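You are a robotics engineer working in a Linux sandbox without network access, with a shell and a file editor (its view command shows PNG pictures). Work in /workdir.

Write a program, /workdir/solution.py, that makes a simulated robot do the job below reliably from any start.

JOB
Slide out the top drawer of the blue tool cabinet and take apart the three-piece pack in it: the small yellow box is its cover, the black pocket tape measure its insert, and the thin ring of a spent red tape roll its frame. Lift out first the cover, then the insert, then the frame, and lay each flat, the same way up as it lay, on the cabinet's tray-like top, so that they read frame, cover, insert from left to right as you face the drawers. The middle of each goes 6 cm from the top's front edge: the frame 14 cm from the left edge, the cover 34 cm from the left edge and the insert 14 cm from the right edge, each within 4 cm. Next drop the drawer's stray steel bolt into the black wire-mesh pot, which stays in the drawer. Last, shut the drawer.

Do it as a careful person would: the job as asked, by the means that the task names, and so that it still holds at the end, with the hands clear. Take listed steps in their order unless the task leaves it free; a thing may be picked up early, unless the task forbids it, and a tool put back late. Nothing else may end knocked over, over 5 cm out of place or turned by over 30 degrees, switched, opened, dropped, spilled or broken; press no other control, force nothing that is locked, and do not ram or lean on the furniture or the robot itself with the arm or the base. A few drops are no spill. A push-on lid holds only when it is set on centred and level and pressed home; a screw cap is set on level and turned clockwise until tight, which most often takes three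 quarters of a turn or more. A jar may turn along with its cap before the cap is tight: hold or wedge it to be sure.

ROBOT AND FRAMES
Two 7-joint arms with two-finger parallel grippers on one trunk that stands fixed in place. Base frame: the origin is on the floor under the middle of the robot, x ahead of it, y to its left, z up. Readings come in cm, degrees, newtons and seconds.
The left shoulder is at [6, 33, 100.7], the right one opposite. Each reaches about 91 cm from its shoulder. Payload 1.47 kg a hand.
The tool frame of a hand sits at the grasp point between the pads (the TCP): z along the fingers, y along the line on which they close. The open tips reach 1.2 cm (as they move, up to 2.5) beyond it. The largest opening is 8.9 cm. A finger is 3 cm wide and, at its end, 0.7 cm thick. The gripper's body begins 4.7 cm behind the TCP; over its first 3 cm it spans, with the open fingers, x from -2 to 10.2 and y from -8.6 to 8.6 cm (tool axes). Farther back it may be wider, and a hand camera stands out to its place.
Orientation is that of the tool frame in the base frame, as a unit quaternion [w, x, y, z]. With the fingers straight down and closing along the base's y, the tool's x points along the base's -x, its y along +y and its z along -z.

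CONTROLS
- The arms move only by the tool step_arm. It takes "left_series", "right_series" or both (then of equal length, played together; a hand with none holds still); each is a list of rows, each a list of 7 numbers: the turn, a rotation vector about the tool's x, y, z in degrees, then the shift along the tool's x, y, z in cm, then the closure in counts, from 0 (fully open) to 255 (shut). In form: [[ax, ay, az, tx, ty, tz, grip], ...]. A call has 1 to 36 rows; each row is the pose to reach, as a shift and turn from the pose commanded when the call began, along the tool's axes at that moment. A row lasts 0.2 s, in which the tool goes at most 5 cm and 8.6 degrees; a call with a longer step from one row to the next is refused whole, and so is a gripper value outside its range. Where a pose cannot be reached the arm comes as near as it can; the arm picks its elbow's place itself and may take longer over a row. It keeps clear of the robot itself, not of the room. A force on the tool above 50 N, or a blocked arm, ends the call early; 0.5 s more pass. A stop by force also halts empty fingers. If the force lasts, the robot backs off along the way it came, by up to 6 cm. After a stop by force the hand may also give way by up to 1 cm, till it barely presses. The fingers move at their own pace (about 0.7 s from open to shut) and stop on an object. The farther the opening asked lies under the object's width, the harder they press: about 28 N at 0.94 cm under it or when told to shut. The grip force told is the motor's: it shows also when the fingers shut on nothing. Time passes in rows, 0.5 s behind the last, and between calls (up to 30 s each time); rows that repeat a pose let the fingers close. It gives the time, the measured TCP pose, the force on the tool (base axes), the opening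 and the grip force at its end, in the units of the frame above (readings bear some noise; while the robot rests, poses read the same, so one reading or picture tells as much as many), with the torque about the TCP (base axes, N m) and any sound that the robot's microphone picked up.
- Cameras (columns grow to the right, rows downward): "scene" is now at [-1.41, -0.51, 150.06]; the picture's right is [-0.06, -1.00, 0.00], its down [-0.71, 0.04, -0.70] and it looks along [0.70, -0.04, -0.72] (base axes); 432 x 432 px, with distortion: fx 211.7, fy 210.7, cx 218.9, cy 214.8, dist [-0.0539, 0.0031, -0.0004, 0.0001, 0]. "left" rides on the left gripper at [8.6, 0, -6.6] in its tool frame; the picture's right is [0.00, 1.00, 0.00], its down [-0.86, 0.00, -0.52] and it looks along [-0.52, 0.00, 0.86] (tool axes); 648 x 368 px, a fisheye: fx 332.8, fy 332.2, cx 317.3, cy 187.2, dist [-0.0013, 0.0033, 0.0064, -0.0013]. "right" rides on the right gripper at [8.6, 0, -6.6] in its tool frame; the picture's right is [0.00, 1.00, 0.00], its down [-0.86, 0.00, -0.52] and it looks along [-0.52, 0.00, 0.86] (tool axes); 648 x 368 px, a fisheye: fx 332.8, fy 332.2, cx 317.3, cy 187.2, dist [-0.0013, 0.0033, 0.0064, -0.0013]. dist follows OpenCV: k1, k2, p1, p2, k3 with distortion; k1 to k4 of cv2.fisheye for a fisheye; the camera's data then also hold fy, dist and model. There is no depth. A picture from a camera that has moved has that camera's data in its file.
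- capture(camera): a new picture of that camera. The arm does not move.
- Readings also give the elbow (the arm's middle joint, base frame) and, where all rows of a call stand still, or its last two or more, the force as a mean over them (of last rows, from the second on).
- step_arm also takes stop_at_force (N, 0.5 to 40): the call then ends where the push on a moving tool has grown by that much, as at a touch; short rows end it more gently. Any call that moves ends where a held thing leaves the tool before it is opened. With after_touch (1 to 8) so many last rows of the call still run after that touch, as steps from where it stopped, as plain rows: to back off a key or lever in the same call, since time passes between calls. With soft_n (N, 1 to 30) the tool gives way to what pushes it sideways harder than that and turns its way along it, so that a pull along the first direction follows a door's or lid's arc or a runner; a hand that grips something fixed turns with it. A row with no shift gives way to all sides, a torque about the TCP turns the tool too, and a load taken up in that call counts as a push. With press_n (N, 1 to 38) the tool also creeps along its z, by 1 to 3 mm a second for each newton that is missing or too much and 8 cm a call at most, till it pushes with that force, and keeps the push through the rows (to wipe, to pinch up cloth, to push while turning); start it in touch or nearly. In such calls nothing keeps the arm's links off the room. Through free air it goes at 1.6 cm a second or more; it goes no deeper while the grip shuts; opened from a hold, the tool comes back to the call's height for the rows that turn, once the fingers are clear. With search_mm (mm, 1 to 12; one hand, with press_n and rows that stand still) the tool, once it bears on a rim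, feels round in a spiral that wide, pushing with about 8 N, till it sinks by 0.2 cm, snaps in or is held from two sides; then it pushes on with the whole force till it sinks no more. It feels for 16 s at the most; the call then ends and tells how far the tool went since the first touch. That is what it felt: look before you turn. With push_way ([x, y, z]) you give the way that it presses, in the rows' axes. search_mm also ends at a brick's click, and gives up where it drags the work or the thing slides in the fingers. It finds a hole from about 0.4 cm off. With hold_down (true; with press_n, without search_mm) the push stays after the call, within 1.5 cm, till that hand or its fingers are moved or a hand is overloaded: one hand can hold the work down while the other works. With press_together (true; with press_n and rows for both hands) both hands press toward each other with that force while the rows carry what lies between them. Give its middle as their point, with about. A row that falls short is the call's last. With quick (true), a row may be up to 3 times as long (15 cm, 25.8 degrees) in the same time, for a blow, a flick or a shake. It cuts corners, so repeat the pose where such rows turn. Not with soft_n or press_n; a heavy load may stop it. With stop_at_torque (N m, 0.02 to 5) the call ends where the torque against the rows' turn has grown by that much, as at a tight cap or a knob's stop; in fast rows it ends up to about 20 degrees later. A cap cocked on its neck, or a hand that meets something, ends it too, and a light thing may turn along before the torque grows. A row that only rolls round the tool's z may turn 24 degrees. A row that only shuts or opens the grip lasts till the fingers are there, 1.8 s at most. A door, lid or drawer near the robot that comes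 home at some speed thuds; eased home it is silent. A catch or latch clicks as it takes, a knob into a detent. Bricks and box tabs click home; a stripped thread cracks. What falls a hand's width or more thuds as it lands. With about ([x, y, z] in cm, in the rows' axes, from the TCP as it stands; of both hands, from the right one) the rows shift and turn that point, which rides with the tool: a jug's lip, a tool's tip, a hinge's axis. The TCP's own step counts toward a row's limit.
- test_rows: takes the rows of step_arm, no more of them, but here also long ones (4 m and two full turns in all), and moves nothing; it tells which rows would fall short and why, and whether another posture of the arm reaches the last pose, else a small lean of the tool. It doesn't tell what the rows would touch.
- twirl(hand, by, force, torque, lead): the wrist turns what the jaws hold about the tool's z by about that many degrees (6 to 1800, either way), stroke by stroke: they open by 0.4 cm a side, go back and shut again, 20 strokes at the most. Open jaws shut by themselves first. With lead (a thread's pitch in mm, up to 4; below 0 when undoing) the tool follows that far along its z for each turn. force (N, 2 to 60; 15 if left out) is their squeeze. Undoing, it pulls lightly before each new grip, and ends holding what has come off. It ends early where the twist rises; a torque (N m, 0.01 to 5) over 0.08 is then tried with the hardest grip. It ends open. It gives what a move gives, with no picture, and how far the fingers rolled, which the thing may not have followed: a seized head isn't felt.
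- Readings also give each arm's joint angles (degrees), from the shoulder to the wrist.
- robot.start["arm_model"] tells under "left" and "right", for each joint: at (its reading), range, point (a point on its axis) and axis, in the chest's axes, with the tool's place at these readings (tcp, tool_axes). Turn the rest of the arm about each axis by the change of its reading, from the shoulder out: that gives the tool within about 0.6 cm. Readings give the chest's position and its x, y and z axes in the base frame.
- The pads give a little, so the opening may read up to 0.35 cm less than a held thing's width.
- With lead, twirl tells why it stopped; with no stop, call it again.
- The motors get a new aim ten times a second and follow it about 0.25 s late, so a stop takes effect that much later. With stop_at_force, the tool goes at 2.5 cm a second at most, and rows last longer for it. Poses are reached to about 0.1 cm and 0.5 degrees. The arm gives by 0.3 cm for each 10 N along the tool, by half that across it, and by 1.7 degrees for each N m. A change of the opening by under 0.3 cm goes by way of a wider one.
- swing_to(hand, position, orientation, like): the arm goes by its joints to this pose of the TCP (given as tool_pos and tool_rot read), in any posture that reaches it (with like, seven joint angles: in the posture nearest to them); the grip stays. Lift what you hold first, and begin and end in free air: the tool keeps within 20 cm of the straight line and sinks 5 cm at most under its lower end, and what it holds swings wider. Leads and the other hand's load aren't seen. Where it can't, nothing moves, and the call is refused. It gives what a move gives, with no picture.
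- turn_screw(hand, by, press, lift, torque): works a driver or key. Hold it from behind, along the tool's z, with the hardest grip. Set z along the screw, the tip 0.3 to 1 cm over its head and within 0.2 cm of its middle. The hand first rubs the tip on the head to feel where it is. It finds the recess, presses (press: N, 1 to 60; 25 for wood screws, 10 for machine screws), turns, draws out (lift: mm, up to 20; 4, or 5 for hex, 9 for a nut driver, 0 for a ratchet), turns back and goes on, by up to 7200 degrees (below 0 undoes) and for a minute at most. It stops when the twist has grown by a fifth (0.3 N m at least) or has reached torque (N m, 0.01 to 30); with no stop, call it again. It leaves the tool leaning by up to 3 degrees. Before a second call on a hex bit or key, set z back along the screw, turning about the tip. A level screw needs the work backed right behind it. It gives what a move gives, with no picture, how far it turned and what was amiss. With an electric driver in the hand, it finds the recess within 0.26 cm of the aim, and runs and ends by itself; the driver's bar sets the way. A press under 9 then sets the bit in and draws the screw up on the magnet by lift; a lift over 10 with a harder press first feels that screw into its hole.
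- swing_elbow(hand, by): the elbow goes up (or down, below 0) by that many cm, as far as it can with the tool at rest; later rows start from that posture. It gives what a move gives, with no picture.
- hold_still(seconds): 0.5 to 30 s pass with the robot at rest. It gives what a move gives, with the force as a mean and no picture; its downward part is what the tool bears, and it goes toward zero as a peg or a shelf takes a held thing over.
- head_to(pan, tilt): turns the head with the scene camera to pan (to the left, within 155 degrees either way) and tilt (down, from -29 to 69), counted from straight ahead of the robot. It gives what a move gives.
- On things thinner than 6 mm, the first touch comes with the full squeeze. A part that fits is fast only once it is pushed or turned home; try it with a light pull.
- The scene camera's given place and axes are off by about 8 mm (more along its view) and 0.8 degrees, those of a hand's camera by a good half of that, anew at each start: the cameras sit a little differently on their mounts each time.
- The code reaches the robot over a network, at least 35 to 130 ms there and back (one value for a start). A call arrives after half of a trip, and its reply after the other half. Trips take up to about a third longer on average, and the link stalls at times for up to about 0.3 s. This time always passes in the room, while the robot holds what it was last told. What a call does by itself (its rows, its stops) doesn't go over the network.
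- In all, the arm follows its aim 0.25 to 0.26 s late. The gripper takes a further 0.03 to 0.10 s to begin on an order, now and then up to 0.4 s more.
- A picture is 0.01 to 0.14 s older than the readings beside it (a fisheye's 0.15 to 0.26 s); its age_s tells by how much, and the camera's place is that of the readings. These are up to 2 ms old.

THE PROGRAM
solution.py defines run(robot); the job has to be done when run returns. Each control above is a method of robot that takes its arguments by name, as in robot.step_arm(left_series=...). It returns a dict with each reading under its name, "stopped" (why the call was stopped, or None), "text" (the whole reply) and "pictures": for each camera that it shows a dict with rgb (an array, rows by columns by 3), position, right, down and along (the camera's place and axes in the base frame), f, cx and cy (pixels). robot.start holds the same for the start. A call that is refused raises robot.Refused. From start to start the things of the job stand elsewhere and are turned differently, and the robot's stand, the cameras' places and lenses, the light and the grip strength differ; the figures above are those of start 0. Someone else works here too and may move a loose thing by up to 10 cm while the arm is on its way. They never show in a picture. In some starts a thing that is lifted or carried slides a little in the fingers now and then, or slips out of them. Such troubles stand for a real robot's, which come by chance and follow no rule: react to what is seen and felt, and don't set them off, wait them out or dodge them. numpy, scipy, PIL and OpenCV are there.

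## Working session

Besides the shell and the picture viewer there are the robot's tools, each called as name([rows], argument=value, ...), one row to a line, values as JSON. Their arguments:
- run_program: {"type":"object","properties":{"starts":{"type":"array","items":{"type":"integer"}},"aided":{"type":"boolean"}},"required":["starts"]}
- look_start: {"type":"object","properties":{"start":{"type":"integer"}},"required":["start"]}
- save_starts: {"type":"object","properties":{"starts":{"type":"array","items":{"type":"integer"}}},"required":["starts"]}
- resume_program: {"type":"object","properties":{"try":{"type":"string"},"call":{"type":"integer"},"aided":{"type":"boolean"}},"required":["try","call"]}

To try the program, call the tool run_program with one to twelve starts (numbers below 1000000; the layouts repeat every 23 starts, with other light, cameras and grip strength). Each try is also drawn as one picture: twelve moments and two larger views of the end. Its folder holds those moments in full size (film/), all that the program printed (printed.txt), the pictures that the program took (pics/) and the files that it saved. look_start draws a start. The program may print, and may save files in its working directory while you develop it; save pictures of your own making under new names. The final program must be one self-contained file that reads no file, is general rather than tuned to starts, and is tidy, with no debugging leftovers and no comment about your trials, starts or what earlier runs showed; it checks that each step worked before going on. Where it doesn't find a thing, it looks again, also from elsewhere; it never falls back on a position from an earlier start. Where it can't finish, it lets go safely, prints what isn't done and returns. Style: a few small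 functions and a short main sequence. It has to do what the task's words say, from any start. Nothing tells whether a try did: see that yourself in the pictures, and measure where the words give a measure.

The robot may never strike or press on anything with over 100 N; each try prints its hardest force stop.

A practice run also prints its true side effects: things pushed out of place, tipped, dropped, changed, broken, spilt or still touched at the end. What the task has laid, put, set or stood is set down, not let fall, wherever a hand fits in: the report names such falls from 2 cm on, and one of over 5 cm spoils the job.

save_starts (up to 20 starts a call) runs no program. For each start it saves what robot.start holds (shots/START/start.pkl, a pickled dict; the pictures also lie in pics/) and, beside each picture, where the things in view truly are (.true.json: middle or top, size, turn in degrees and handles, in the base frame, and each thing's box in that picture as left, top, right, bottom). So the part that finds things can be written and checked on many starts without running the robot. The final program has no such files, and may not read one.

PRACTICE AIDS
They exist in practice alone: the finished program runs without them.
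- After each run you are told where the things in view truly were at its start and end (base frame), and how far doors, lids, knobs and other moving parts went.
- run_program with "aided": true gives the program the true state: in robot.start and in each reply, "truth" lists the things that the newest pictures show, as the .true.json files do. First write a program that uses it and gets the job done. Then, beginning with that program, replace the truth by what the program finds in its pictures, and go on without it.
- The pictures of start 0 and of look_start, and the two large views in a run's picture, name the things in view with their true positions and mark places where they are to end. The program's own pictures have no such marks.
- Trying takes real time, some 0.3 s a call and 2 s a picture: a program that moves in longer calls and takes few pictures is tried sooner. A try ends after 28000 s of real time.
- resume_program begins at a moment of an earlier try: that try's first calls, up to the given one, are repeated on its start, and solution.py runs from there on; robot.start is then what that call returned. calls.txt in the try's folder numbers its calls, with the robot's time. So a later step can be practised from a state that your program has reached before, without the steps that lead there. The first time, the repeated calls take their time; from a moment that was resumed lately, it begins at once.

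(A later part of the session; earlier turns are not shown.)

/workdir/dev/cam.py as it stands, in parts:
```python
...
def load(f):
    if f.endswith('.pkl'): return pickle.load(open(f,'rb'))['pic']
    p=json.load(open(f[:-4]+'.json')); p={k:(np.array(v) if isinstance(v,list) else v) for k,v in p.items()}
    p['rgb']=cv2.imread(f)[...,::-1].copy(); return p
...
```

```bash
cd /workdir; cut -c1-260 runs/016_start0/log.txt | sed 's/array//g'
```

```text
1 t3.2 swing right [ 28. -44. 128.  -0.  20.   0.] err [-0.02  0.04 -0.02 -0.26 -0.08  0.16] F [-1.2, -0.8, 1.1] gap 8.89 J [-47 -43   2 104  16 104 -39]  
2 t6.0 swing left [ 28.  44. 128.  -0.  20.   0.] err [ 0.01  0.03 -0.06  0.04  0.15 -0.24] F [0.5, 0.7, 0.6] gap 8.87 J [-47 -43   2 104  16 104 -39]  
   see top [94.25  5.25 96.   -0.42] 0.58 err 
4 t11.3 move right [-22.   0. 120.   0.  50.   0.] err [-0.29  0.06 -0.07  0.09  0.05 -0.1 ] F [0.4, 0.9, -0.6] gap 8.89 J [-61 -71  60  99  56  65  10]  
5 VIEW 1 D 0.0 {'D': 0.0, 'top': ([-2.45, -0.44,  0.42])}
   see top [20.6   0.   96.    0.28] 0.41 err 
6 t16.8 swing right [-13.3  -0.5 104.6  90.    0.  -90. ] err [-0.01  0.01  0.02 -0.09 -0.11 -0.11] F [0.5, 0.4, 1.0] gap 8.89 J [  47   12    6  122 -118   65   49]  
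7 t20.0 move right [ -9.3  -0.5  91.6  90.    0.  -90. ] err [-0.17  0.12  0.11 -0.2   0.   -0.11] F [-0.4, -0.7, 0.0] gap 5.81 J [  48   32    2  115 -125   71   63]  
8 t24.1 move right [ -3.3  -0.5  91.6  90.    0.  -90. ] err [ 0.16 -0.04 -0.18  0.25  0.    0.34] F [0.6, -0.2, 0.3] gap 5.81 J [  44   38    0  105 -129   64   62] 8 
9 t25.9 grip right 0.0 err  F [-1.7, -1.1, 2.9] gap 2.32 J [  44   38    0  105 -130   65   62]  
10 t31.3 move right [-23.1  -0.5  91.6  90.3  -0.  -90.6] err [ 0.19 -0.03 -0.01 -0.11  0.   -0.34] F [4.1, 1.8, -1.9] gap 2.32 J [  57   23   10  132 -114   84   65]  
11 t33.5 grip right 5.8 err  F [0.5, 0.1, 0.0] gap 5.79 J [  57   23   10  132 -114   84   65]  
12 t35.2 move right [-26.9  -0.5  91.6  90.1  -0.  -90.9] err [-0.25  0.02  0.11 -0.    0.    0.  ] F [-0.1, 0.1, 0.4] gap 5.79 J [  60   21   13  135 -108   88   66]  
13 t37.8 move right [-27.2  -0.5 109.7  90.1  -0.  -90.9] err [ 0.25 -0.07  0.1   0.    0.    0.  ] F [0.3, 0.0, 0.7] gap 5.79 J [  57   -5   14  135 -103   75   42]  
14 t40.6 swing right [-15.   -0.5 108.    0.    0.    0. ] err [ 0.02 -0.   -0.09 -0.2  -0.34 -0.12] F [0.1, 0.5, -0.4] gap 5.79 J [38 32  0 55  0 94 39]  
15 t43.0 move right [-14.6   8.  103.5   0.    0.    0. ] err [-0.31 -0.03  0.02  0.37  0.57  0.23] F [0.0, -0.2, 0.5] gap 0.0 J [ 45  55  -4  24   4 101  43]  
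16 t45.2 move right [-14.6   8.   97.3   0.    0.    0. ] err [ 0.24  0.06  0.18 -0.2  -0.11 -0.11] F [0.0, 0.9, 0.0] gap 0.0 J [44 46  0 48  0 86 44]  
17 t47.9 move right [-14.6   8.   94.3   0.    0.    0. ] err [ 0.11  0.   -0.08 -0.2  -0.11 -0.11] F [0.1, -0.5, 0.4] gap 0.0 J [44 45  0 56  0 79 44] 6 
18 t53.8 move right [-25.    8.   94.3  -0.1  -0.1  -0.1] err [ 0.16 -0.18  0.    0.01  0.17  0.17] F [5.5, -0.5, -0.4] gap 0.0 J [49 26  2 86 -1 68 51] 12 
19 t59.2 move right [-35.5   8.   94.3   0.    0.    0. ] err [ 1.04 -0.06 -0.02 -0.09  0.23  0.34] F [0.8, -0.1, 0.0] gap 0.0 J [ 54  15   5 102  -1  62  60] 12 stopped in row 18 (right hand): the force on the tool changed by as much as was asked; the command
19 t59.2 move right [-35.5   8.   94.3   0.    0.    0. ] err [ 1.04 -0.06 -0.02 -0.09  0.23  0.34] F [0.8, -0.1, 0.0] gap 0.0 J [ 54  15   5 102  -1  62  60] 12 stopped in row 18 (right hand): the force on the tool changed by as much as was asked; the command
20 t60.6 move right [-33.5   7.9  94.8  -0.1   0.2   0.3] err [-0.04  0.11  0.05  0.11 -0.57 -0.46] F [0.6, -1.1, -0.3] gap 0.0 J [54 16  5 99 -1 65 59]  
21 t62.8 move right [-33.5   8.1 103.5   0.   -0.3  -0.1] err [-0.05 -0.13 -0.07 -0.11  0.   -0.  ] F [-0.2, -0.3, 0.0] gap 0.0 J [53 14  5 88 -1 78 58]  
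22 t65.5 swing right [-40.7 -49.4 128.    0.1  20.    0. ] err [-0.05  0.03 -0.01 -0.02  0.15  0.12] F [0.8, 0.2, 0.8] gap 0.0 J [-47 -43   2 104  16 104 -39]  
28 t70.3 move left [-23.   0. 112.  -0.  28.   0.] err [-0.2   0.07 -0.02 -0.14 -0.23  0.19] F [-0.2, 0.0, 0.2] gap 8.87 J [-53 -60  58 114  49  75   0]  
29 VIEW 2 D 37.96 {'D': 37.5, 'cover': ([ -23.35,   -0.38,   84.5 , -179.86,    0.  ]), 'top': ([-0.05, -0.32,  0.14]), 'frame': ([ -23.45,   -0.38,   81.9 , -179.86,    0.  ]), 'bolt': ([-22.9 , -21.68,  81.9 , 156.14,   0.  ]), 'pot': arr
   see cover [-23.26  -0.35  84.5    0.  ] 0.99 err [ 0.09  0.03  0.   -0.14]
   see marker [-21.21  19.35  81.9    0.  ] 0.91 err [ 2.29 -0.27  0.   -0.14]
   see pot [ -7.96 -23.35  81.9    0.  ] 0.62 err [ 0.13 -0.31  0.    0.  ]
   see bolt [-22.81 -21.95  81.9  151.4 ] 0.74 err [ 0.09 -0.27  0.   -4.74]
   plan cost 25.0 room 2.36 open 8.8 [ 6.59  0.   99.12  0.   25.    0.  ] 0.1 s
31 t73.5 move left [-23.5  -0.4 103.5  -0.   25.    0. ] err [ 0.07 -0.    0.12 -0.16  0.4   0.3 ] F [-0.2, -0.3, 0.0] gap 8.87 J [-51 -63  65 123  55  69  -2]  
32 t75.8 move left [-23.5  -0.4  95.6  -0.   25.    0. ] err [-0.02 -0.3  -0.21  0.04  0.07 -0.1 ] F [-0.2, -0.1, 0.6] gap 8.87 J [-50 -66  75 130  64  60  -3]  
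33 VIEW 3 D 37.96 {'D': 37.5, 'cover': ([ -23.35,   -0.38,   84.5 , -179.86,    0.  ]), 'top': ([-0.05, -0.32,  0.14]), 'frame': ([ -23.45,   -0.38,   81.9 , -179.86,    0.  ]), 'bolt': ([-22.9 , -21.68,  81.9 , 156.14,   0.  ]), 'pot': arr
   see cover [-23.26  -0.35  84.5    0.  ] 1.03 err [ 0.09  0.03  0.   -0.14]
   plan cost 25.0 room 2.36 open 8.8 [ 6.59  0.   99.12  0.   25.    0.  ] 0.1 s
35 t77.7 move left [-23.5  -0.4  95.6  -0.   25.    0. ] err [-0.   -0.02 -0.04  0.04  0.07 -0.1 ] F [0.0, 0.2, -0.3] gap 8.87 J [-50 -66  75 131  64  60  -4]  
36 t81.3 move left [-23.5  -0.4  90.4  -0.   25.    0. ] err [ 0.08  0.23  0.06  0.04 -0.29 -0.1 ] F [-0.6, -0.2, 0.1] gap 8.87 J [-52 -66  82 134  70  55  -6] 4 
37 t84.9 move left [-23.5  -0.4  87.6  -0.   25.    0. ] err [-0.06 -0.05  0.03  0.04  0.18 -0.1 ] F [-0.4, 0.9, 0.5] gap 8.87 J [-52 -67  87 135  74  51  -6] 4 
38 t86.7 grip left 0.0 err  F [0.5, -0.8, -0.6] gap 5.97 J [-52 -67  87 135  74  51  -6]  
39 t89.5 move left [-23.5  -0.4  95.6  -0.   25.    0. ] err [ 0.08  0.02 -0.05 -0.08 -0.29 -0.07] F [-0.2, 0.6, -1.7] gap 5.97 J [-51 -65  75 130  63  60  -4]  
40 t91.5 move left [-23.4  -0.3 103.5  -0.1  24.7  -0.1] err [-0.09  0.11 -0.08  0.    0.    0.  ] F [-0.1, 0.6, -1.4] gap 5.97 J [-51 -63  66 123  55  69  -2]  
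41 t95.8 move left [  6.6   0.  103.5   0.   25.    0. ] err [ 0.05 -0.23  0.21 -0.11 -0.04  0.05] F [-0.8, -0.7, -1.6] gap 5.97 J [-126  -62  102   51   59   74    4]  
42 t100.4 move left [ 6.6  0.  98.1  0.  25.   0. ] err [ 0.09 -0.08  1.06  0.02  0.18  0.03] F [-0.6, 0.5, 0.4] gap 5.97 J [-121  -64  102   60   61   68    1] 3 stopped in row 20 (left hand): the force on the tool changed by as much as was asked; the command
43 t102.0 grip left 8.8 err  F [0.3, -1.4, -0.5] gap 8.74 J [-121  -64  102   60   61   68    1]  
44 t105.0 move left [  6.6   0.  108.1   0.   25.    0. ] err [-0.07 -0.05 -0.18  0.02  0.18  0.03] F [-0.7, 1.0, -0.4] gap 8.78 J [-132  -60  102   40   58   81    7]  
45 t106.3 grip left 8.9 err  F [-0.9, -1.0, -0.4] gap 8.78 J [-132  -60  102   40   58   81    7]  
46 VIEW 4 D 37.96 {'D': 37.5, 'cover': ([   6.85,   -0.11,   96.  , -179.86,    0.  ]), 'top': ([-0.05, -0.32,  0.14]), 'insert': ([ -23.45,   -0.38,   81.9 , -179.86,    0.  ]), 'frame': ([ -23.45,   -0.38,   81.9 , -179.86,    0.  ]), 'bo
   see cover [ 6.95  0.   96.    0.  ] 1.0 err [ 0.1   0.11  0.   -0.14]
47 t109.6 swing left [-40.9  38.6 128.    0.1  20.    0. ] err [ 0.01 -0.03  0.    0.12 -0.08 -0.02] F [1.0, 0.3, 0.3] gap 8.78 J [-47 -43   2 104  16 104 -39]  
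53 t115.0 move right [-23.   0. 112.  -0.  28.   0.] err [-0.1  -0.01 -0.03 -0.11 -0.23  0.06] F [0.7, 0.0, 0.1] gap 8.88 J [-61 -62  67  96  52  80  12]  
54 VIEW 5 D 37.96 {'D': 37.5, 'cover': ([   6.85,   -0.11,   96.  , -179.86,    0.  ]), 'top': ([-0.05, -0.32,  0.14]), 'insert': ([ -23.45,   -0.38,   81.9 , -179.86,    0.  ]), 'frame': ([ -23.45,   -0.38,   81.9 , -179.86,    0.  ]), 'bo
   see frame [-23.31   0.05  81.9    0.  ] 0.58 err [0.14 0.43 0.   0.  ]
   see insert [-23.21  -0.2   81.9  180.  ] 0.6 err [ 0.24  0.18  0.   -0.14]
   see marker [-21.21  19.7   81.9    0.  ] 0.9 err [ 2.29  0.08  0.   -0.14]
   see pot [ -7.91 -23.15  81.9    0.  ] 0.67 err [ 0.18 -0.11  0.    0.  ]
   see bolt [-22.71 -21.75  81.9  152.8 ] 0.72 err [ 0.19 -0.07  0.   -3.34]
   plan cost 18.0 room 2.18 open 5.2 [  5.8  -20.05  99.73  15.    15.     0.  ] 0.1 s
56 t117.9 move right [-23.4  -0.2 103.5   0.   15.    0. ] err [ 0.2  -0.06 -0.24 -0.11  0.06  0.15] F [-0.7, 0.1, 0.3] gap 8.88 J [-65 -60  76  99  55  83  10]  
57 t120.5 move right [-23.4  -0.2  93.6   0.   15.    0. ] err [0.   0.07 0.33 0.02 0.06 0.02] F [0.1, -0.4, -0.4] gap 8.88 J [-63 -66  83 109  63  74   8]  
58 VIEW 6 D 37.96 {'D': 37.5, 'cover': ([   6.85,   -0.11,   96.  , -179.86,    0.  ]), 'top': ([-0.05, -0.32,  0.14]), 'insert': ([ -23.45,   -0.38,   81.9 , -179.86,    0.  ]), 'frame': ([ -23.45,   -0.38,   81.9 , -179.86,    0.  ]), 'bo
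   see insert [-23.31  -0.35  81.9  180.  ] 0.66 err [ 0.14  0.03  0.   -0.14]
   plan cost 18.0 room 2.18 open 5.2 [  5.8  -20.05  99.73  15.    15.     0.  ] 0.1 s
60 t122.2 move right [-23.5  -0.4  93.6   0.   15.    0. ] err [ 0.03 -0.07 -0.01  0.08  0.06 -0.46] F [0.4, -0.1, 0.3] gap 5.13 J [-63 -66  83 109  63  74   8]  
61 t125.8 move right [-23.5  -0.4  88.4   0.   15.    0. ] err [-0.21 -0.   -0.07  0.02  0.06  0.02] F [-0.4, 0.1, -1.6] gap 5.13 J [-62 -69  88 113  68  69   6] 4 
62 t129.2 move right [-23.5  -0.4  85.6   0.   15.    0. ] err [ 0.17 -0.1   0.01  0.02  0.06  0.02] F [-0.7, 0.6, 2.9] gap 5.2 J [-63 -70  92 114  71  66   5] 4 
63 t130.8 grip right 0.0 err  F [-0.9, 0.1, 3.8] gap 4.62 J [-63 -71  91 114  71  66   5]  
64 t133.6 move right [-23.5  -0.4  93.6   0.   15.    0. ] err [-0.02  0.2   0.03  0.04 -0.3  -0.1 ] F [-1.0, 0.1, -0.5] gap 4.62 J [-63 -66  83 109  63  74   8]  
65 t135.7 move right [-23.5  -0.2 103.5   0.   14.7  -0.1] err [ 0.23 -0.05 -0.21  0.1   0.11  0.1 ] F [-0.2, 0.7, -1.6] gap 4.62 J [-65 -60  76  98  56  84  10]  
66 t140.5 move right [  5.8 -20.1 103.5  15.   15.    0. ] err [-0.22  0.02  0.14 -0.14  0.3  -0.01] F [0.4, 0.0, 0.0] gap 4.62 J [-134  -57  104   53   61   85  -21]  
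67 t144.6 move right [  5.8 -20.1  98.7  15.   15.    0. ] err [-0.07  0.03  1.01  0.23  0.05 -0.14] F [0.3, 0.9, 0.9] gap 4.62 J [-131  -59  105   60   62   80  -23] 3 stopped in row 17 (right hand): the force on the tool changed by as much as was asked; the 
68 t146.3 grip right 6.6 err  F [-0.3, 0.3, 0.0] gap 6.64 J [-132  -59  105   59   62   81  -23]  
69 t149.3 move right [  5.8 -20.1 108.7  15.   15.    0. ] err [-0.06  0.07 -0.02  0.23  0.05 -0.14] F [-0.4, -0.1, -0.8] gap 6.64 J [-148  -57  108   31   62   95  -13]  
70 t150.9 grip right 8.9 err  F [0.4, 0.1, -0.3] gap 8.88 J [-148  -57  108   31   62   95  -13]  
71 VIEW 7 D 37.96 {'D': 37.5, 'cover': ([   6.85,   -0.11,   96.  , -179.86,    0.  ]), 'top': ([-0.05, -0.32,  0.14]), 'insert': ([   5.6 ,  -20.11,   96.  , -164.86,    0.  ]), 'frame': ([ -23.45,   -0.38,   81.9 , -179.86,    0.  ]), 'bo
   see insert [  5.8  -19.95  96.   194.2 ] 0.58 err [ 0.2   0.16  0.   -0.94]
72 t154.1 swing right [-40.7 -49.4 128.    0.1  20.    0. ] err [ 0.01 -0.05 -0.01 -0.14  0.04  0.14] F [-0.6, -0.1, -0.3] gap 8.88 J [-39 -43   0 104  13 103 -35]  
78 t158.8 move left [-23.   0. 112.  -0.  28.   0.] err [ 0.14  0.08 -0.1   0.08  0.02  0.25] F [-0.2, -0.7, 0.9] gap 8.73 J [-54 -60  58 113  49  75   0]  
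79 VIEW 8 D 37.96 {'D': 37.5, 'cover': ([   6.85,   -0.11,   96.  , -179.86,    0.  ]), 'top': ([-0.05, -0.32,  0.14]), 'insert': ([   5.6 ,  -20.11,   96.  , -164.86,    0.  ]), 'frame': ([ -23.45,   -0.38,   81.9 , -179.86,    0.  ]), 'bo
   see frame [-23.16  -0.35  81.9    0.  ] 0.7 err [0.29 0.03 0.   0.  ]
   see marker [-21.16  19.35  81.9    0.  ] 0.91 err [ 2.34 -0.27  0.   -0.14]
   see pot [ -7.91 -23.35  81.9    0.  ] 0.64 err [ 0.18 -0.31  0.    0.  ]
   see bolt [-22.76 -21.95  81.9  151.4 ] 0.73 err [ 0.14 -0.27  0.   -4.74]
   plan cost 15.0 room 1.56 open 3.5 [ 6.45 15.95 99.3  -0.   15.    0.  ] 0.9 s
81 t163.2 move left [-23.4  -4.4 103.5   0.   15.    0. ] err [-0.08 -0.07  0.21 -0.1   0.06  0.03] F [0.4, 0.1, -0.4] gap 8.78 J [-60 -57  71 109  51  79   4]  
82 t166.0 move left [-23.4  -4.4  93.2   0.   15.    0. ] err [-0.08  0.09 -0.17 -0.1   0.06  0.03] F [-0.5, 0.3, -0.5] gap 8.72 J [-59 -61  82 120  60  67   1]  
83 VIEW 9 D 37.96 {'D': 37.5, 'cover': ([   6.85,   -0.11,   96.  , -179.86,    0.  ]), 'top': ([-0.05, -0.32,  0.14]), 'insert': ([   5.6 ,  -20.11,   96.  , -164.86,    0.  ]), 'frame': ([ -23.45,   -0.38,   81.9 , -179.86,    0.  ]), 'bo
   see frame [-23.31  -0.45  81.9    0.  ] 0.75 err [ 0.14 -0.07  0.    0.  ]
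   plan cost 15.0 room 1.56 open 3.5 [ 6.45 15.95 99.3  -0.   15.    0.  ] 0.7 s
85 t168.4 move left [-23.6  -4.5  93.2  -0.   15.    0. ] err [-0.06 -0.07 -0.06 -0.1   0.06  0.03] F [0.0, 0.1, 0.2] gap 3.45 J [-58 -61  82 120  60  67   2]  
86 t172.0 move left [-23.6  -4.5  88.   -0.   15.    0. ] err [ 0.11 -0.01  0.05 -0.1   0.06  0.03] F [1.4, -0.6, -0.3] gap 3.45 J [-60 -63  88 122  66  62   0] 4 
87 t175.6 move left [-23.6  -4.5  85.2  -0.   15.    0. ] err [-0.08 -0.03 -0.02 -0.1   0.06  0.03] F [-0.5, -0.3, 0.1] gap 3.45 J [-60 -64  92 124  69  60  -1] 4 
88 t177.4 grip left 0.0 err  F [0.7, 0.1, -0.5] gap 0.66 J [-61 -64  92 123  69  60  -1]  
89 t180.3 move left [-23.6  -4.5  93.2  -0.   15.    0. ] err [-0.06  0.14 -0.1   0.51  0.17 -0.16] F [0.0, 0.5, 0.2] gap 0.66 J [-58 -61  81 120  60  68   2]  
90 t182.7 move left [-23.6  -4.4 103.5   0.5  15.2  -0.2] err [ 0.2   0.04  0.   -0.    0.    0.  ] F [0.1, -0.1, 0.0] gap 0.66 J [-59 -56  72 110  51  78   5]  
91 t187.7 move left [  6.5  16.  103.5  -0.   15.    0. ] err [-0.2  -0.18  0.03  0.04  0.17 -0.1 ] F [-0.2, -0.1, -0.4] gap 0.66 J [-137  -55  105   56   56   83  -11]  
92 t191.8 move left [ 6.5 16.  98.3 -0.  15.   0. ] err [ 0.09 -0.03  1.01  0.04  0.06 -0.1 ] F [0.3, 0.4, 0.7] gap 0.66 J [-134  -57  106   63   58   78  -13] 3 stopped in row 17 (left hand): the force on the tool changed by as much as was asked; the commande
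93 t193.6 grip left 3.5 err  F [0.2, 0.4, 0.1] gap 3.46 J [-134  -57  106   63   58   78  -13]  
94 t196.5 move left [  6.5  16.  108.3  -0.   15.    0. ] err [ 0.04 -0.05 -0.   -0.1  -0.18  0.03] F [0.1, -0.8, -0.4] gap 3.46 J [-148  -55  108   38   57   92   -6]  
95 t198.5 grip left 8.9 err  F [-0.3, 0.4, -0.1] gap 8.9 J [-148  -55  108   38   56   92   -6]  
96 VIEW 10 D 37.96 {'D': 37.5, 'cover': ([   6.85,   -0.11,   96.  , -179.86,    0.  ]), 'top': ([-0.05, -0.32,  0.14]), 'insert': ([   5.6 ,  -20.11,   96.  , -164.86,    0.  ]), 'frame': ([  7.1 ,  19.79,  96.  , 174.14,   0.  ]), 'bolt':
   see frame [ 7.2 19.7 96.   0. ] 0.75 err [ 0.1  -0.09  0.    0.  ]
97 t201.5 swing left [-40.9  38.6 128.    0.1  20.    0. ] err [-0.01  0.07 -0.05  0.14  0.04 -0.14] F [0.6, 0.8, -0.4] gap 8.9 J [-47 -43   2 104  16 104 -39]  
103 t206.9 move right [-23.   0. 112.  -0.  28.   0.] err [ 0.01 -0.02  0.03 -0.02  0.02  0.16] F [-0.6, 0.6, 0.1] gap 8.88 J [-58 -55  71  97  45  74  15]  
104 VIEW 11 D 37.96 {'D': 37.5, 'cover': ([   6.85,   -0.11,   96.  , -179.86,    0.  ]), 'top': ([-0.05, -0.32,  0.14]), 'insert': ([   5.6 ,  -20.11,   96.  , -164.86,    0.  ]), 'frame': ([  7.1 ,  19.79,  96.  , 174.14,   0.  ]), 'bolt'
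   see marker [-21.26  19.65  81.9    0.  ] 0.9 err [ 2.24  0.03  0.   -0.14]
   see pot [ -7.96 -23.15  81.9    0.  ] 0.68 err [ 0.13 -0.11  0.    0.  ]
   see bolt [-22.81 -21.7   81.9  152.8 ] 0.73 err [ 0.09 -0.02  0.   -3.34]
   plan cost 0.0 room 2.06 open 3.0 [-22.81 -21.7   84.5  152.8    0.     0.  ] 0.1 s
106 t213.1 move right [-22.9 -10.9 107.8  76.4  14.    0.1] err [-0.03 -0.01 -0.03 -0.2  -0.31  0.29] F [-0.1, 0.2, 0.2] gap 8.88 J [-48 -21  66 108  32  76 -65]  
107 t218.1 move right [-22.8 -21.7 103.5 152.8   0.    0. ] err [ 0.05 -0.01  0.03 -0.2  -0.33 -0.08] F [-1.1, 0.3, 0.2] gap 8.88 J [ -38  -16   54  115   13   75 -141]  
107 t218.1 move right [-22.8 -21.7 103.5 152.8   0.    0. ] err [ 0.05 -0.01  0.03 -0.2  -0.33 -0.08] F [-1.1, 0.3, 0.2] gap 8.88 J [ -38  -16   54  115   13   75 -141]  
108 t220.9 move right [-22.8 -21.7  92.5 152.8   0.    0. ] err [-0.05  0.12 -0.04  0.27 -0.14  0.08] F [0.5, 1.0, 0.3] gap 8.88 J [ -42   -9   63  129   10   56 -138]  
109 VIEW 12 D 37.96 {'D': 37.5, 'cover': ([   6.85,   -0.11,   96.  , -179.86,    0.  ]), 'top': ([-0.05, -0.32,  0.14]), 'insert': ([   5.6 ,  -20.11,   96.  , -164.86,    0.  ]), 'frame': ([  7.1 ,  19.79,  96.  , 174.14,   0.  ]), 'bolt'
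   see bolt [-22.36 -22.    81.9  155.8 ] 0.76 err [ 0.54 -0.32  0.   -0.34]
   plan cost 0.0 room 1.66 open 3.0 [-22.36 -22.    84.5  155.8    0.     0.  ] 0.1 s
111 t222.6 move right [-22.4 -22.   92.5 155.8   0.    0. ] err [ 0.   -0.02  0.   -0.15  0.27 -0.18] F [0.6, 0.9, 0.3] gap 2.94 J [ -42   -8   62  128    8   56 -140]  
112 t226.3 move right [-22.4 -22.   87.3 155.8   0.    0. ] err [ 0.   -0.07  0.04 -0.15  0.27 -0.18] F [0.2, 1.1, 1.1] gap 2.94 J [ -41    2   64  132   -3   47 -132] 4 
113 t229.9 move right [-22.4 -22.   84.5 155.8   0.    0. ] err [ 0.04  0.03 -0.09  0.1  -0.14  0.09] F [-0.2, 0.4, -0.4] gap 2.94 J [ -38    9   61  134  -12   42 -125] 4 
114 t231.6 grip right 0.0 err  F [0.6, -0.3, 0.0] gap 0.98 J [ -38    9   61  134  -12   42 -125]  
115 t234.6 move right [-22.4 -22.   92.5 155.8   0.    0. ] err [-0.06 -0.12  0.08  0.1  -0.25  0.06] F [0.3, -0.5, -0.4] gap 0.98 J [ -43   -9   64  128    9   56 -141]  
116 t237.0 move right [-22.4 -22.1 103.5 155.9  -0.2   0.1] err [ 0.02  0.05  0.02 -0.    0.11  0.02] F [-0.1, -0.2, 0.2] gap 0.98 J [ -41  -16   56  114   14   75 -145]  
122 t242.4 move right [-17.2 -22.6 104.5  78.   13.9   0. ] err [ 0.12  0.   -0.1   0.25 -0.04 -0.06] F [0.4, -0.4, -0.7] gap 0.98 J [-54 -10  62 111  23  70 -76]  
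123 t247.4 move right [-12.  -23.2 105.5  -0.   28.    0. ] err [ 0.01 -0.04 -0.04  0.17 -0.34 -0.13] F [-0.3, -0.4, -0.2] gap 0.98 J [-66 -38  71 119  41  50 -10]  
123 t247.4 move right [-12.  -23.2 105.5  -0.   28.    0. ] err [ 0.01 -0.04 -0.04  0.17 -0.34 -0.13] F [-0.3, -0.4, -0.2] gap 0.98 J [-66 -38  71 119  41  50 -10]  
124 VIEW 13 D 37.96 {'D': 37.5, 'cover': ([   6.85,   -0.11,   96.  , -179.86,    0.  ]), 'top': ([-0.05, -0.32,  0.14]), 'insert': ([   5.6 ,  -20.11,   96.  , -164.86,    0.  ]), 'frame': ([  7.1 ,  19.79,  96.  , 174.14,   0.  ]), 'bolt'
   see cover None 0.37 err 
   see marker [-21.41  19.9   81.9   -1.4 ] 0.78 err 
   see pot [ -8.11 -22.9   81.9    0.  ] 0.86 err [-0.02  0.14  0.    0.  ]
   see bolt [-26.06 -23.75  81.9    2.8 ] 0.57 err [-15.37  -0.5  -20.2    3.66]
   plan cost 67.9 room 2.0 open 3.0 [ -8.11 -22.9   96.3   15.     0.     0.  ] 0.4 s
127 t252.2 move right [ -8.1 -22.9 103.5  15.    0.    0. ] err [ 0.02  0.05  0.1  -0.38  0.33 -0.16] F [0.3, 0.3, -0.2] gap 0.98 J [-115  -35  109   81   33   86  -19]  
128 t256.8 move right [ -8.1 -22.9  96.3  15.    0.    0. ] err [-0.14 -0.04  0.03  0.2  -0.21  0.14] F [0.1, -0.4, -0.8] gap 0.98 J [-113  -38  110   91   36   77  -22] 4 
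  SOUND heard thud
129 t258.4 grip right 3.0 err  F [-0.4, 1.1, 0.0] gap 3.02 J [-113  -38  110   91   36   77  -22]  
130 t260.4 move right [ -8.3 -22.9 103.5  15.2  -0.2   0.1] err [ 0.13  0.06 -0.08  0.    0.    0.  ] F [-0.5, 0.0, -0.3] gap 3.02 J [-115  -36  108   81   34   87  -20]  
136 t263.7 move right [-12.1 -22.9 105.5  -0.   28.    0. ] err [-0.11  0.01  0.06 -0.21 -0.23 -0.03] F [-0.1, -0.7, -0.1] gap 8.87 J [-63 -36  70 120  38  49  -8]  
137 VIEW 14 D 37.96 {'D': 37.5, 'cover': ([   6.85,   -0.11,   96.  , -179.86,    0.  ]), 'top': ([-0.05, -0.32,  0.14]), 'insert': ([   5.6 ,  -20.11,   96.  , -164.86,    0.  ]), 'frame': ([  7.1 ,  19.79,  96.  , 174.14,   0.  ]), 'bolt'
   see cover None 0.32 err 
   see marker [-21.36  19.85  81.9   -1.4 ] 0.77 err 
   see pot [ -8.11 -22.95  81.9    0.  ] 1.03 err [-0.02  0.09  0.    0.  ]
   see bolt None 0.31 err 
138 t267.9 move right [-23.   0. 112.  -0.  28.   0.] err [ 0.08 -0.12 -0.06  0.11  0.24  0.13] F [-0.1, -0.5, -0.1] gap 8.87 J [-54 -48  74  99  36  69  20]  
139 VIEW 15 D 37.96 {'D': 37.5, 'cover': ([   6.85,   -0.11,   96.  , -179.86,    0.  ]), 'top': ([-0.05, -0.32,  0.14]), 'insert': ([   5.6 ,  -20.11,   96.  , -164.86,    0.  ]), 'frame': ([  7.1 ,  19.79,  96.  , 174.14,   0.  ]), 'bolt'
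   see marker [-21.21  19.7   81.9    0.  ] 0.9 err [ 2.29  0.08  0.   -0.14]
   see pot [ -7.96 -23.15  81.9    0.  ] 0.65 err [ 0.13 -0.11  0.    0.  ]
   see bolt None 0.33 err 
140 t272.1 move right [-44.8  -2.5 103.5   0.    0.    0. ] err [ 0.12 -0.05  0.05 -0.09  0.11  0.23] F [0.6, 0.3, 0.2] gap 0.02 J [-25 -50  61 118  42  92  26]  
141 t274.2 move right [-44.8  -2.5  97.2   0.    0.    0. ] err [-0.2   0.23 -0.15 -0.09 -0.    0.11] F [-0.6, -0.8, 0.4] gap 0.02 J [-24 -53  67 126  48  84  25]  
142 t277.2 move right [-44.8  -2.5  93.2   0.    0.    0. ] err [ 0.04 -0.19  0.07  0.02 -0.11 -0.46] F [0.3, 0.3, 0.1] gap 0.02 J [-25 -53  72 130  50  79  23] 6 
143 t293.5 move right [-7.7 -2.5 93.2  0.  25.   0. ] err [-0.28  0.16 -0.11  0.29 -0.4  -0.15] F [-3.8, 0.4, -0.1] gap 0.02 J [-88 -58 101  94  56  54   6] 20 
  SOUND heard click
144 t296.8 move right [-4.2 -2.5 93.2  0.  25.   0. ] err [-1.64  0.02  0.19 -0.01 -0.04  0.15] F [-1.3, -0.1, 1.1] gap 0.02 J [-92 -59 103  90  56  55   6] 10 stopped in row 13 (right hand): the force on the tool changed by as much as was asked; the commanded
145 t298.5 move right [-8.8 -2.5 93.4 -0.  25.   0.2] err [ 0.13  0.02 -0.03 -0.    0.58  0.  ] F [-0.3, 0.3, 0.0] gap 0.02 J [-85 -58 100  96  56  53   6]  
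146 t300.9 move right [ -8.7  -2.4 103.5  -0.   25.5   0.2] err [ 0.06 -0.02 -0.09 -0.    0.    0.  ] F [-0.5, 0.0, 0.1] gap 0.02 J [-86 -52  94  87  48  64   9]  
PRINT The job is done.
```

View /workdir/runs/016_start0/film.png

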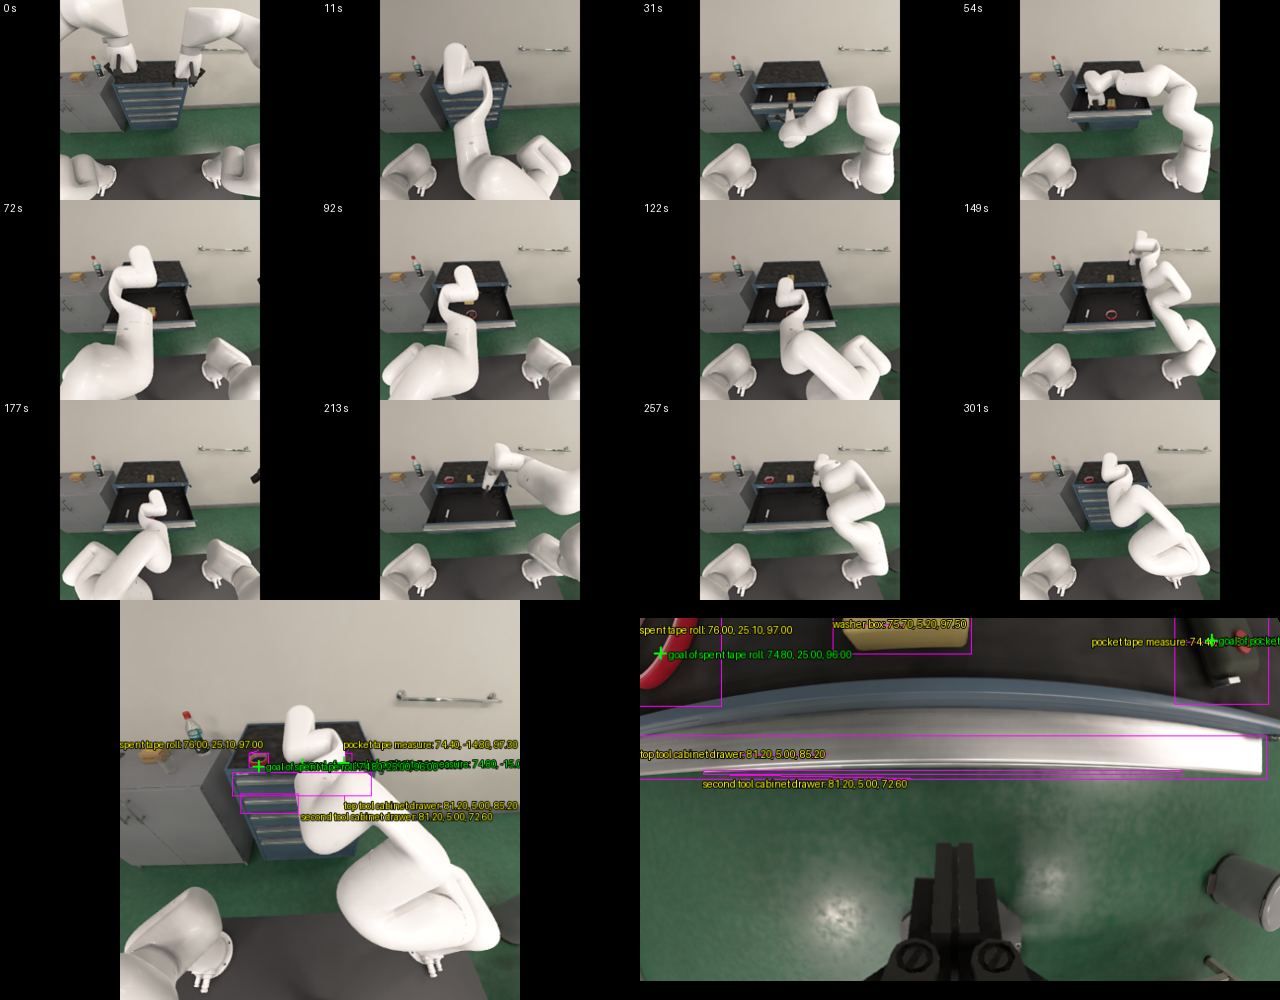

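```bash
cd /workdir; ls -la --time-style=full-iso runs/016_start0 runs/016_start0/pics | cut -c30- | head -60; ls -la --time-style=full-iso runs/015_*/film.png | cut -c30-; tail -3 runs/016_start0/calls.txt
```

```text
096 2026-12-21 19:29:34.085290009 +0000 .
096 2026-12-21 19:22:12.001313066 +0000 ..
938 1970-01-01 00:00:00.000000000 +0000 calls.txt
096 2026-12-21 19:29:34.017290013 +0000 film
044 1970-01-01 00:00:00.000000000 +0000 film.png
411 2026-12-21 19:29:05.605291495 +0000 log.txt
096 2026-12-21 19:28:23.710761373 +0000 pics
 17 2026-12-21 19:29:05.605291495 +0000 printed.txt
427 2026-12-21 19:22:12.009957570 +0000 solution.py
447 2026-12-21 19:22:29.772658310 +0000 v01.pkl
817 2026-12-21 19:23:57.171991429 +0000 v02.pkl
061 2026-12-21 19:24:06.829758864 +0000 v03.pkl
133 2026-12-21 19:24:49.857830379 +0000 v04.pkl
133 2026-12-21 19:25:02.992353998 +0000 v05.pkl
255 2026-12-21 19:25:11.093507452 +0000 v06.pkl
183 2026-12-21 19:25:45.480091852 +0000 v07.pkl
194 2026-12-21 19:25:54.878963903 +0000 v08.pkl
255 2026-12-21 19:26:04.544835087 +0000 v09.pkl
255 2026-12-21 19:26:48.847778038 +0000 v10.pkl
194 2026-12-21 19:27:00.051423402 +0000 v11.pkl
255 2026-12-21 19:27:15.820553440 +0000 v12.pkl
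061 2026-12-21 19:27:52.950242567 +0000 v13.pkl
183 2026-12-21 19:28:17.572502539 +0000 v14.pkl
255 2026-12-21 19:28:23.760140334 +0000 v15.pkl



96 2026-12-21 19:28:23.710761373 +0000 .
96 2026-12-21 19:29:34.085290009 +0000 ..
71 1970-01-01 00:00:00.000000000 +0000 000_left.json
33 1970-01-01 00:00:00.000000000 +0000 000_left.png
71 1970-01-01 00:00:00.000000000 +0000 000_right.json
51 1970-01-01 00:00:00.000000000 +0000 000_right.png
75 1970-01-01 00:00:00.000000000 +0000 000_scene.json
98 1970-01-01 00:00:00.000000000 +0000 000_scene.png
76 1970-01-01 00:00:00.000000000 +0000 004_scene.json
01 1970-01-01 00:00:00.000000000 +0000 004_scene.png
72 1970-01-01 00:00:00.000000000 +0000 007_right.json
13 1970-01-01 00:00:00.000000000 +0000 007_right.png
70 1970-01-01 00:00:00.000000000 +0000 039_left.json
26 1970-01-01 00:00:00.000000000 +0000 039_left.png
73 1970-01-01 00:00:00.000000000 +0000 044_left.json
94 1970-01-01 00:00:00.000000000 +0000 044_left.png
73 1970-01-01 00:00:00.000000000 +0000 062_left.json
00 1970-01-01 00:00:00.000000000 +0000 062_left.png
69 1970-01-01 00:00:00.000000000 +0000 071_right.json
29 1970-01-01 00:00:00.000000000 +0000 071_right.png
71 1970-01-01 00:00:00.000000000 +0000 075_right.json
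49 1970-01-01 00:00:00.000000000 +0000 075_right.png
78 1970-01-01 00:00:00.000000000 +0000 092_right.json
13 1970-01-01 00:00:00.000000000 +0000 092_right.png
73 1970-01-01 00:00:00.000000000 +0000 101_left.json
08 1970-01-01 00:00:00.000000000 +0000 101_left.png
72 1970-01-01 00:00:00.000000000 +0000 105_left.json
49 1970-01-01 00:00:00.000000000 +0000 105_left.png
74 1970-01-01 00:00:00.000000000 +0000 122_left.json
08 1970-01-01 00:00:00.000000000 +0000 122_left.png
70 1970-01-01 00:00:00.000000000 +0000 130_right.json
40 1970-01-01 00:00:00.000000000 +0000 runs/015_start0/film.png
37 1970-01-01 00:00:00.000000000 +0000 runs/015_start12/film.png
26 1970-01-01 00:00:00.000000000 +0000 runs/015_start13/film.png
95 1970-01-01 00:00:00.000000000 +0000 runs/015_start15/film.png
15 1970-01-01 00:00:00.000000000 +0000 runs/015_start17/film.png
54 1970-01-01 00:00:00.000000000 +0000 runs/015_start18/film.png
28 1970-01-01 00:00:00.000000000 +0000 runs/015_start19/film.png
30 1970-01-01 00:00:00.000000000 +0000 runs/015_start21/film.png
99 1970-01-01 00:00:00.000000000 +0000 runs/015_start22/film.png
70 1970-01-01 00:00:00.000000000 +0000 runs/015_start3/film.png
60 1970-01-01 00:00:00.000000000 +0000 runs/015_start5/film.png
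58 1970-01-01 00:00:00.000000000 +0000 runs/015_start6/film.png
144 296.8 s step_arm
145 298.5 s step_arm
146 300.9 s step_arm
```

```bash
cd /workdir; ls -la --time-style=full-iso runs/015_*/top.pkl | cut -c30- | sort -k2,3; cat > /workdir/dev/sheet.py <<'E'
import sys,pickle,glob,cv2,numpy as np
fs=[f for a in sys.argv[1:] for f in sorted(glob.glob('/workdir/runs/'+a+'.pkl'))]
ims=[]
for f in fs:
    im=pickle.load(open(f,'rb'))['pic']['rgb'][...,::-1].copy(); cv2.putText(im,f[14:-4],(4,16),0,.5,(0,255,255)); ims.append(im)
c=2 if len(ims)<=6 else 3
ims+=[ims[0]*0]*(-len(ims)%c)
cv2.imwrite('/workdir/pics/t.png',np.vstack([np.hstack(ims[i:i+c]) for i in range(0,len(ims),c)]))
E
python dev/sheet.py '016_start0/v0[67]' '016_start0/v1[2345]'
```

```text
735 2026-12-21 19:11:46.433345692 +0000 runs/015_start0/top.pkl
735 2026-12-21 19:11:46.942602335 +0000 runs/015_start19/top.pkl
735 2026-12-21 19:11:47.095158767 +0000 runs/015_start18/top.pkl
735 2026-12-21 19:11:48.936189046 +0000 runs/015_start17/top.pkl
735 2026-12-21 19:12:25.063004528 +0000 runs/015_start6/top.pkl
735 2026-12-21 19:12:25.264644272 +0000 runs/015_start22/top.pkl
735 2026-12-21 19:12:27.912622017 +0000 runs/015_start5/top.pkl
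735 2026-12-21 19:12:28.246394927 +0000 runs/015_start13/top.pkl
735 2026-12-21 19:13:02.862956587 +0000 runs/015_start21/top.pkl
735 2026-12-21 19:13:03.566737931 +0000 runs/015_start12/top.pkl
735 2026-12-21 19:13:05.166810739 +0000 runs/015_start3/top.pkl
735 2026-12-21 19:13:07.209383452 +0000 runs/015_start15/top.pkl
```

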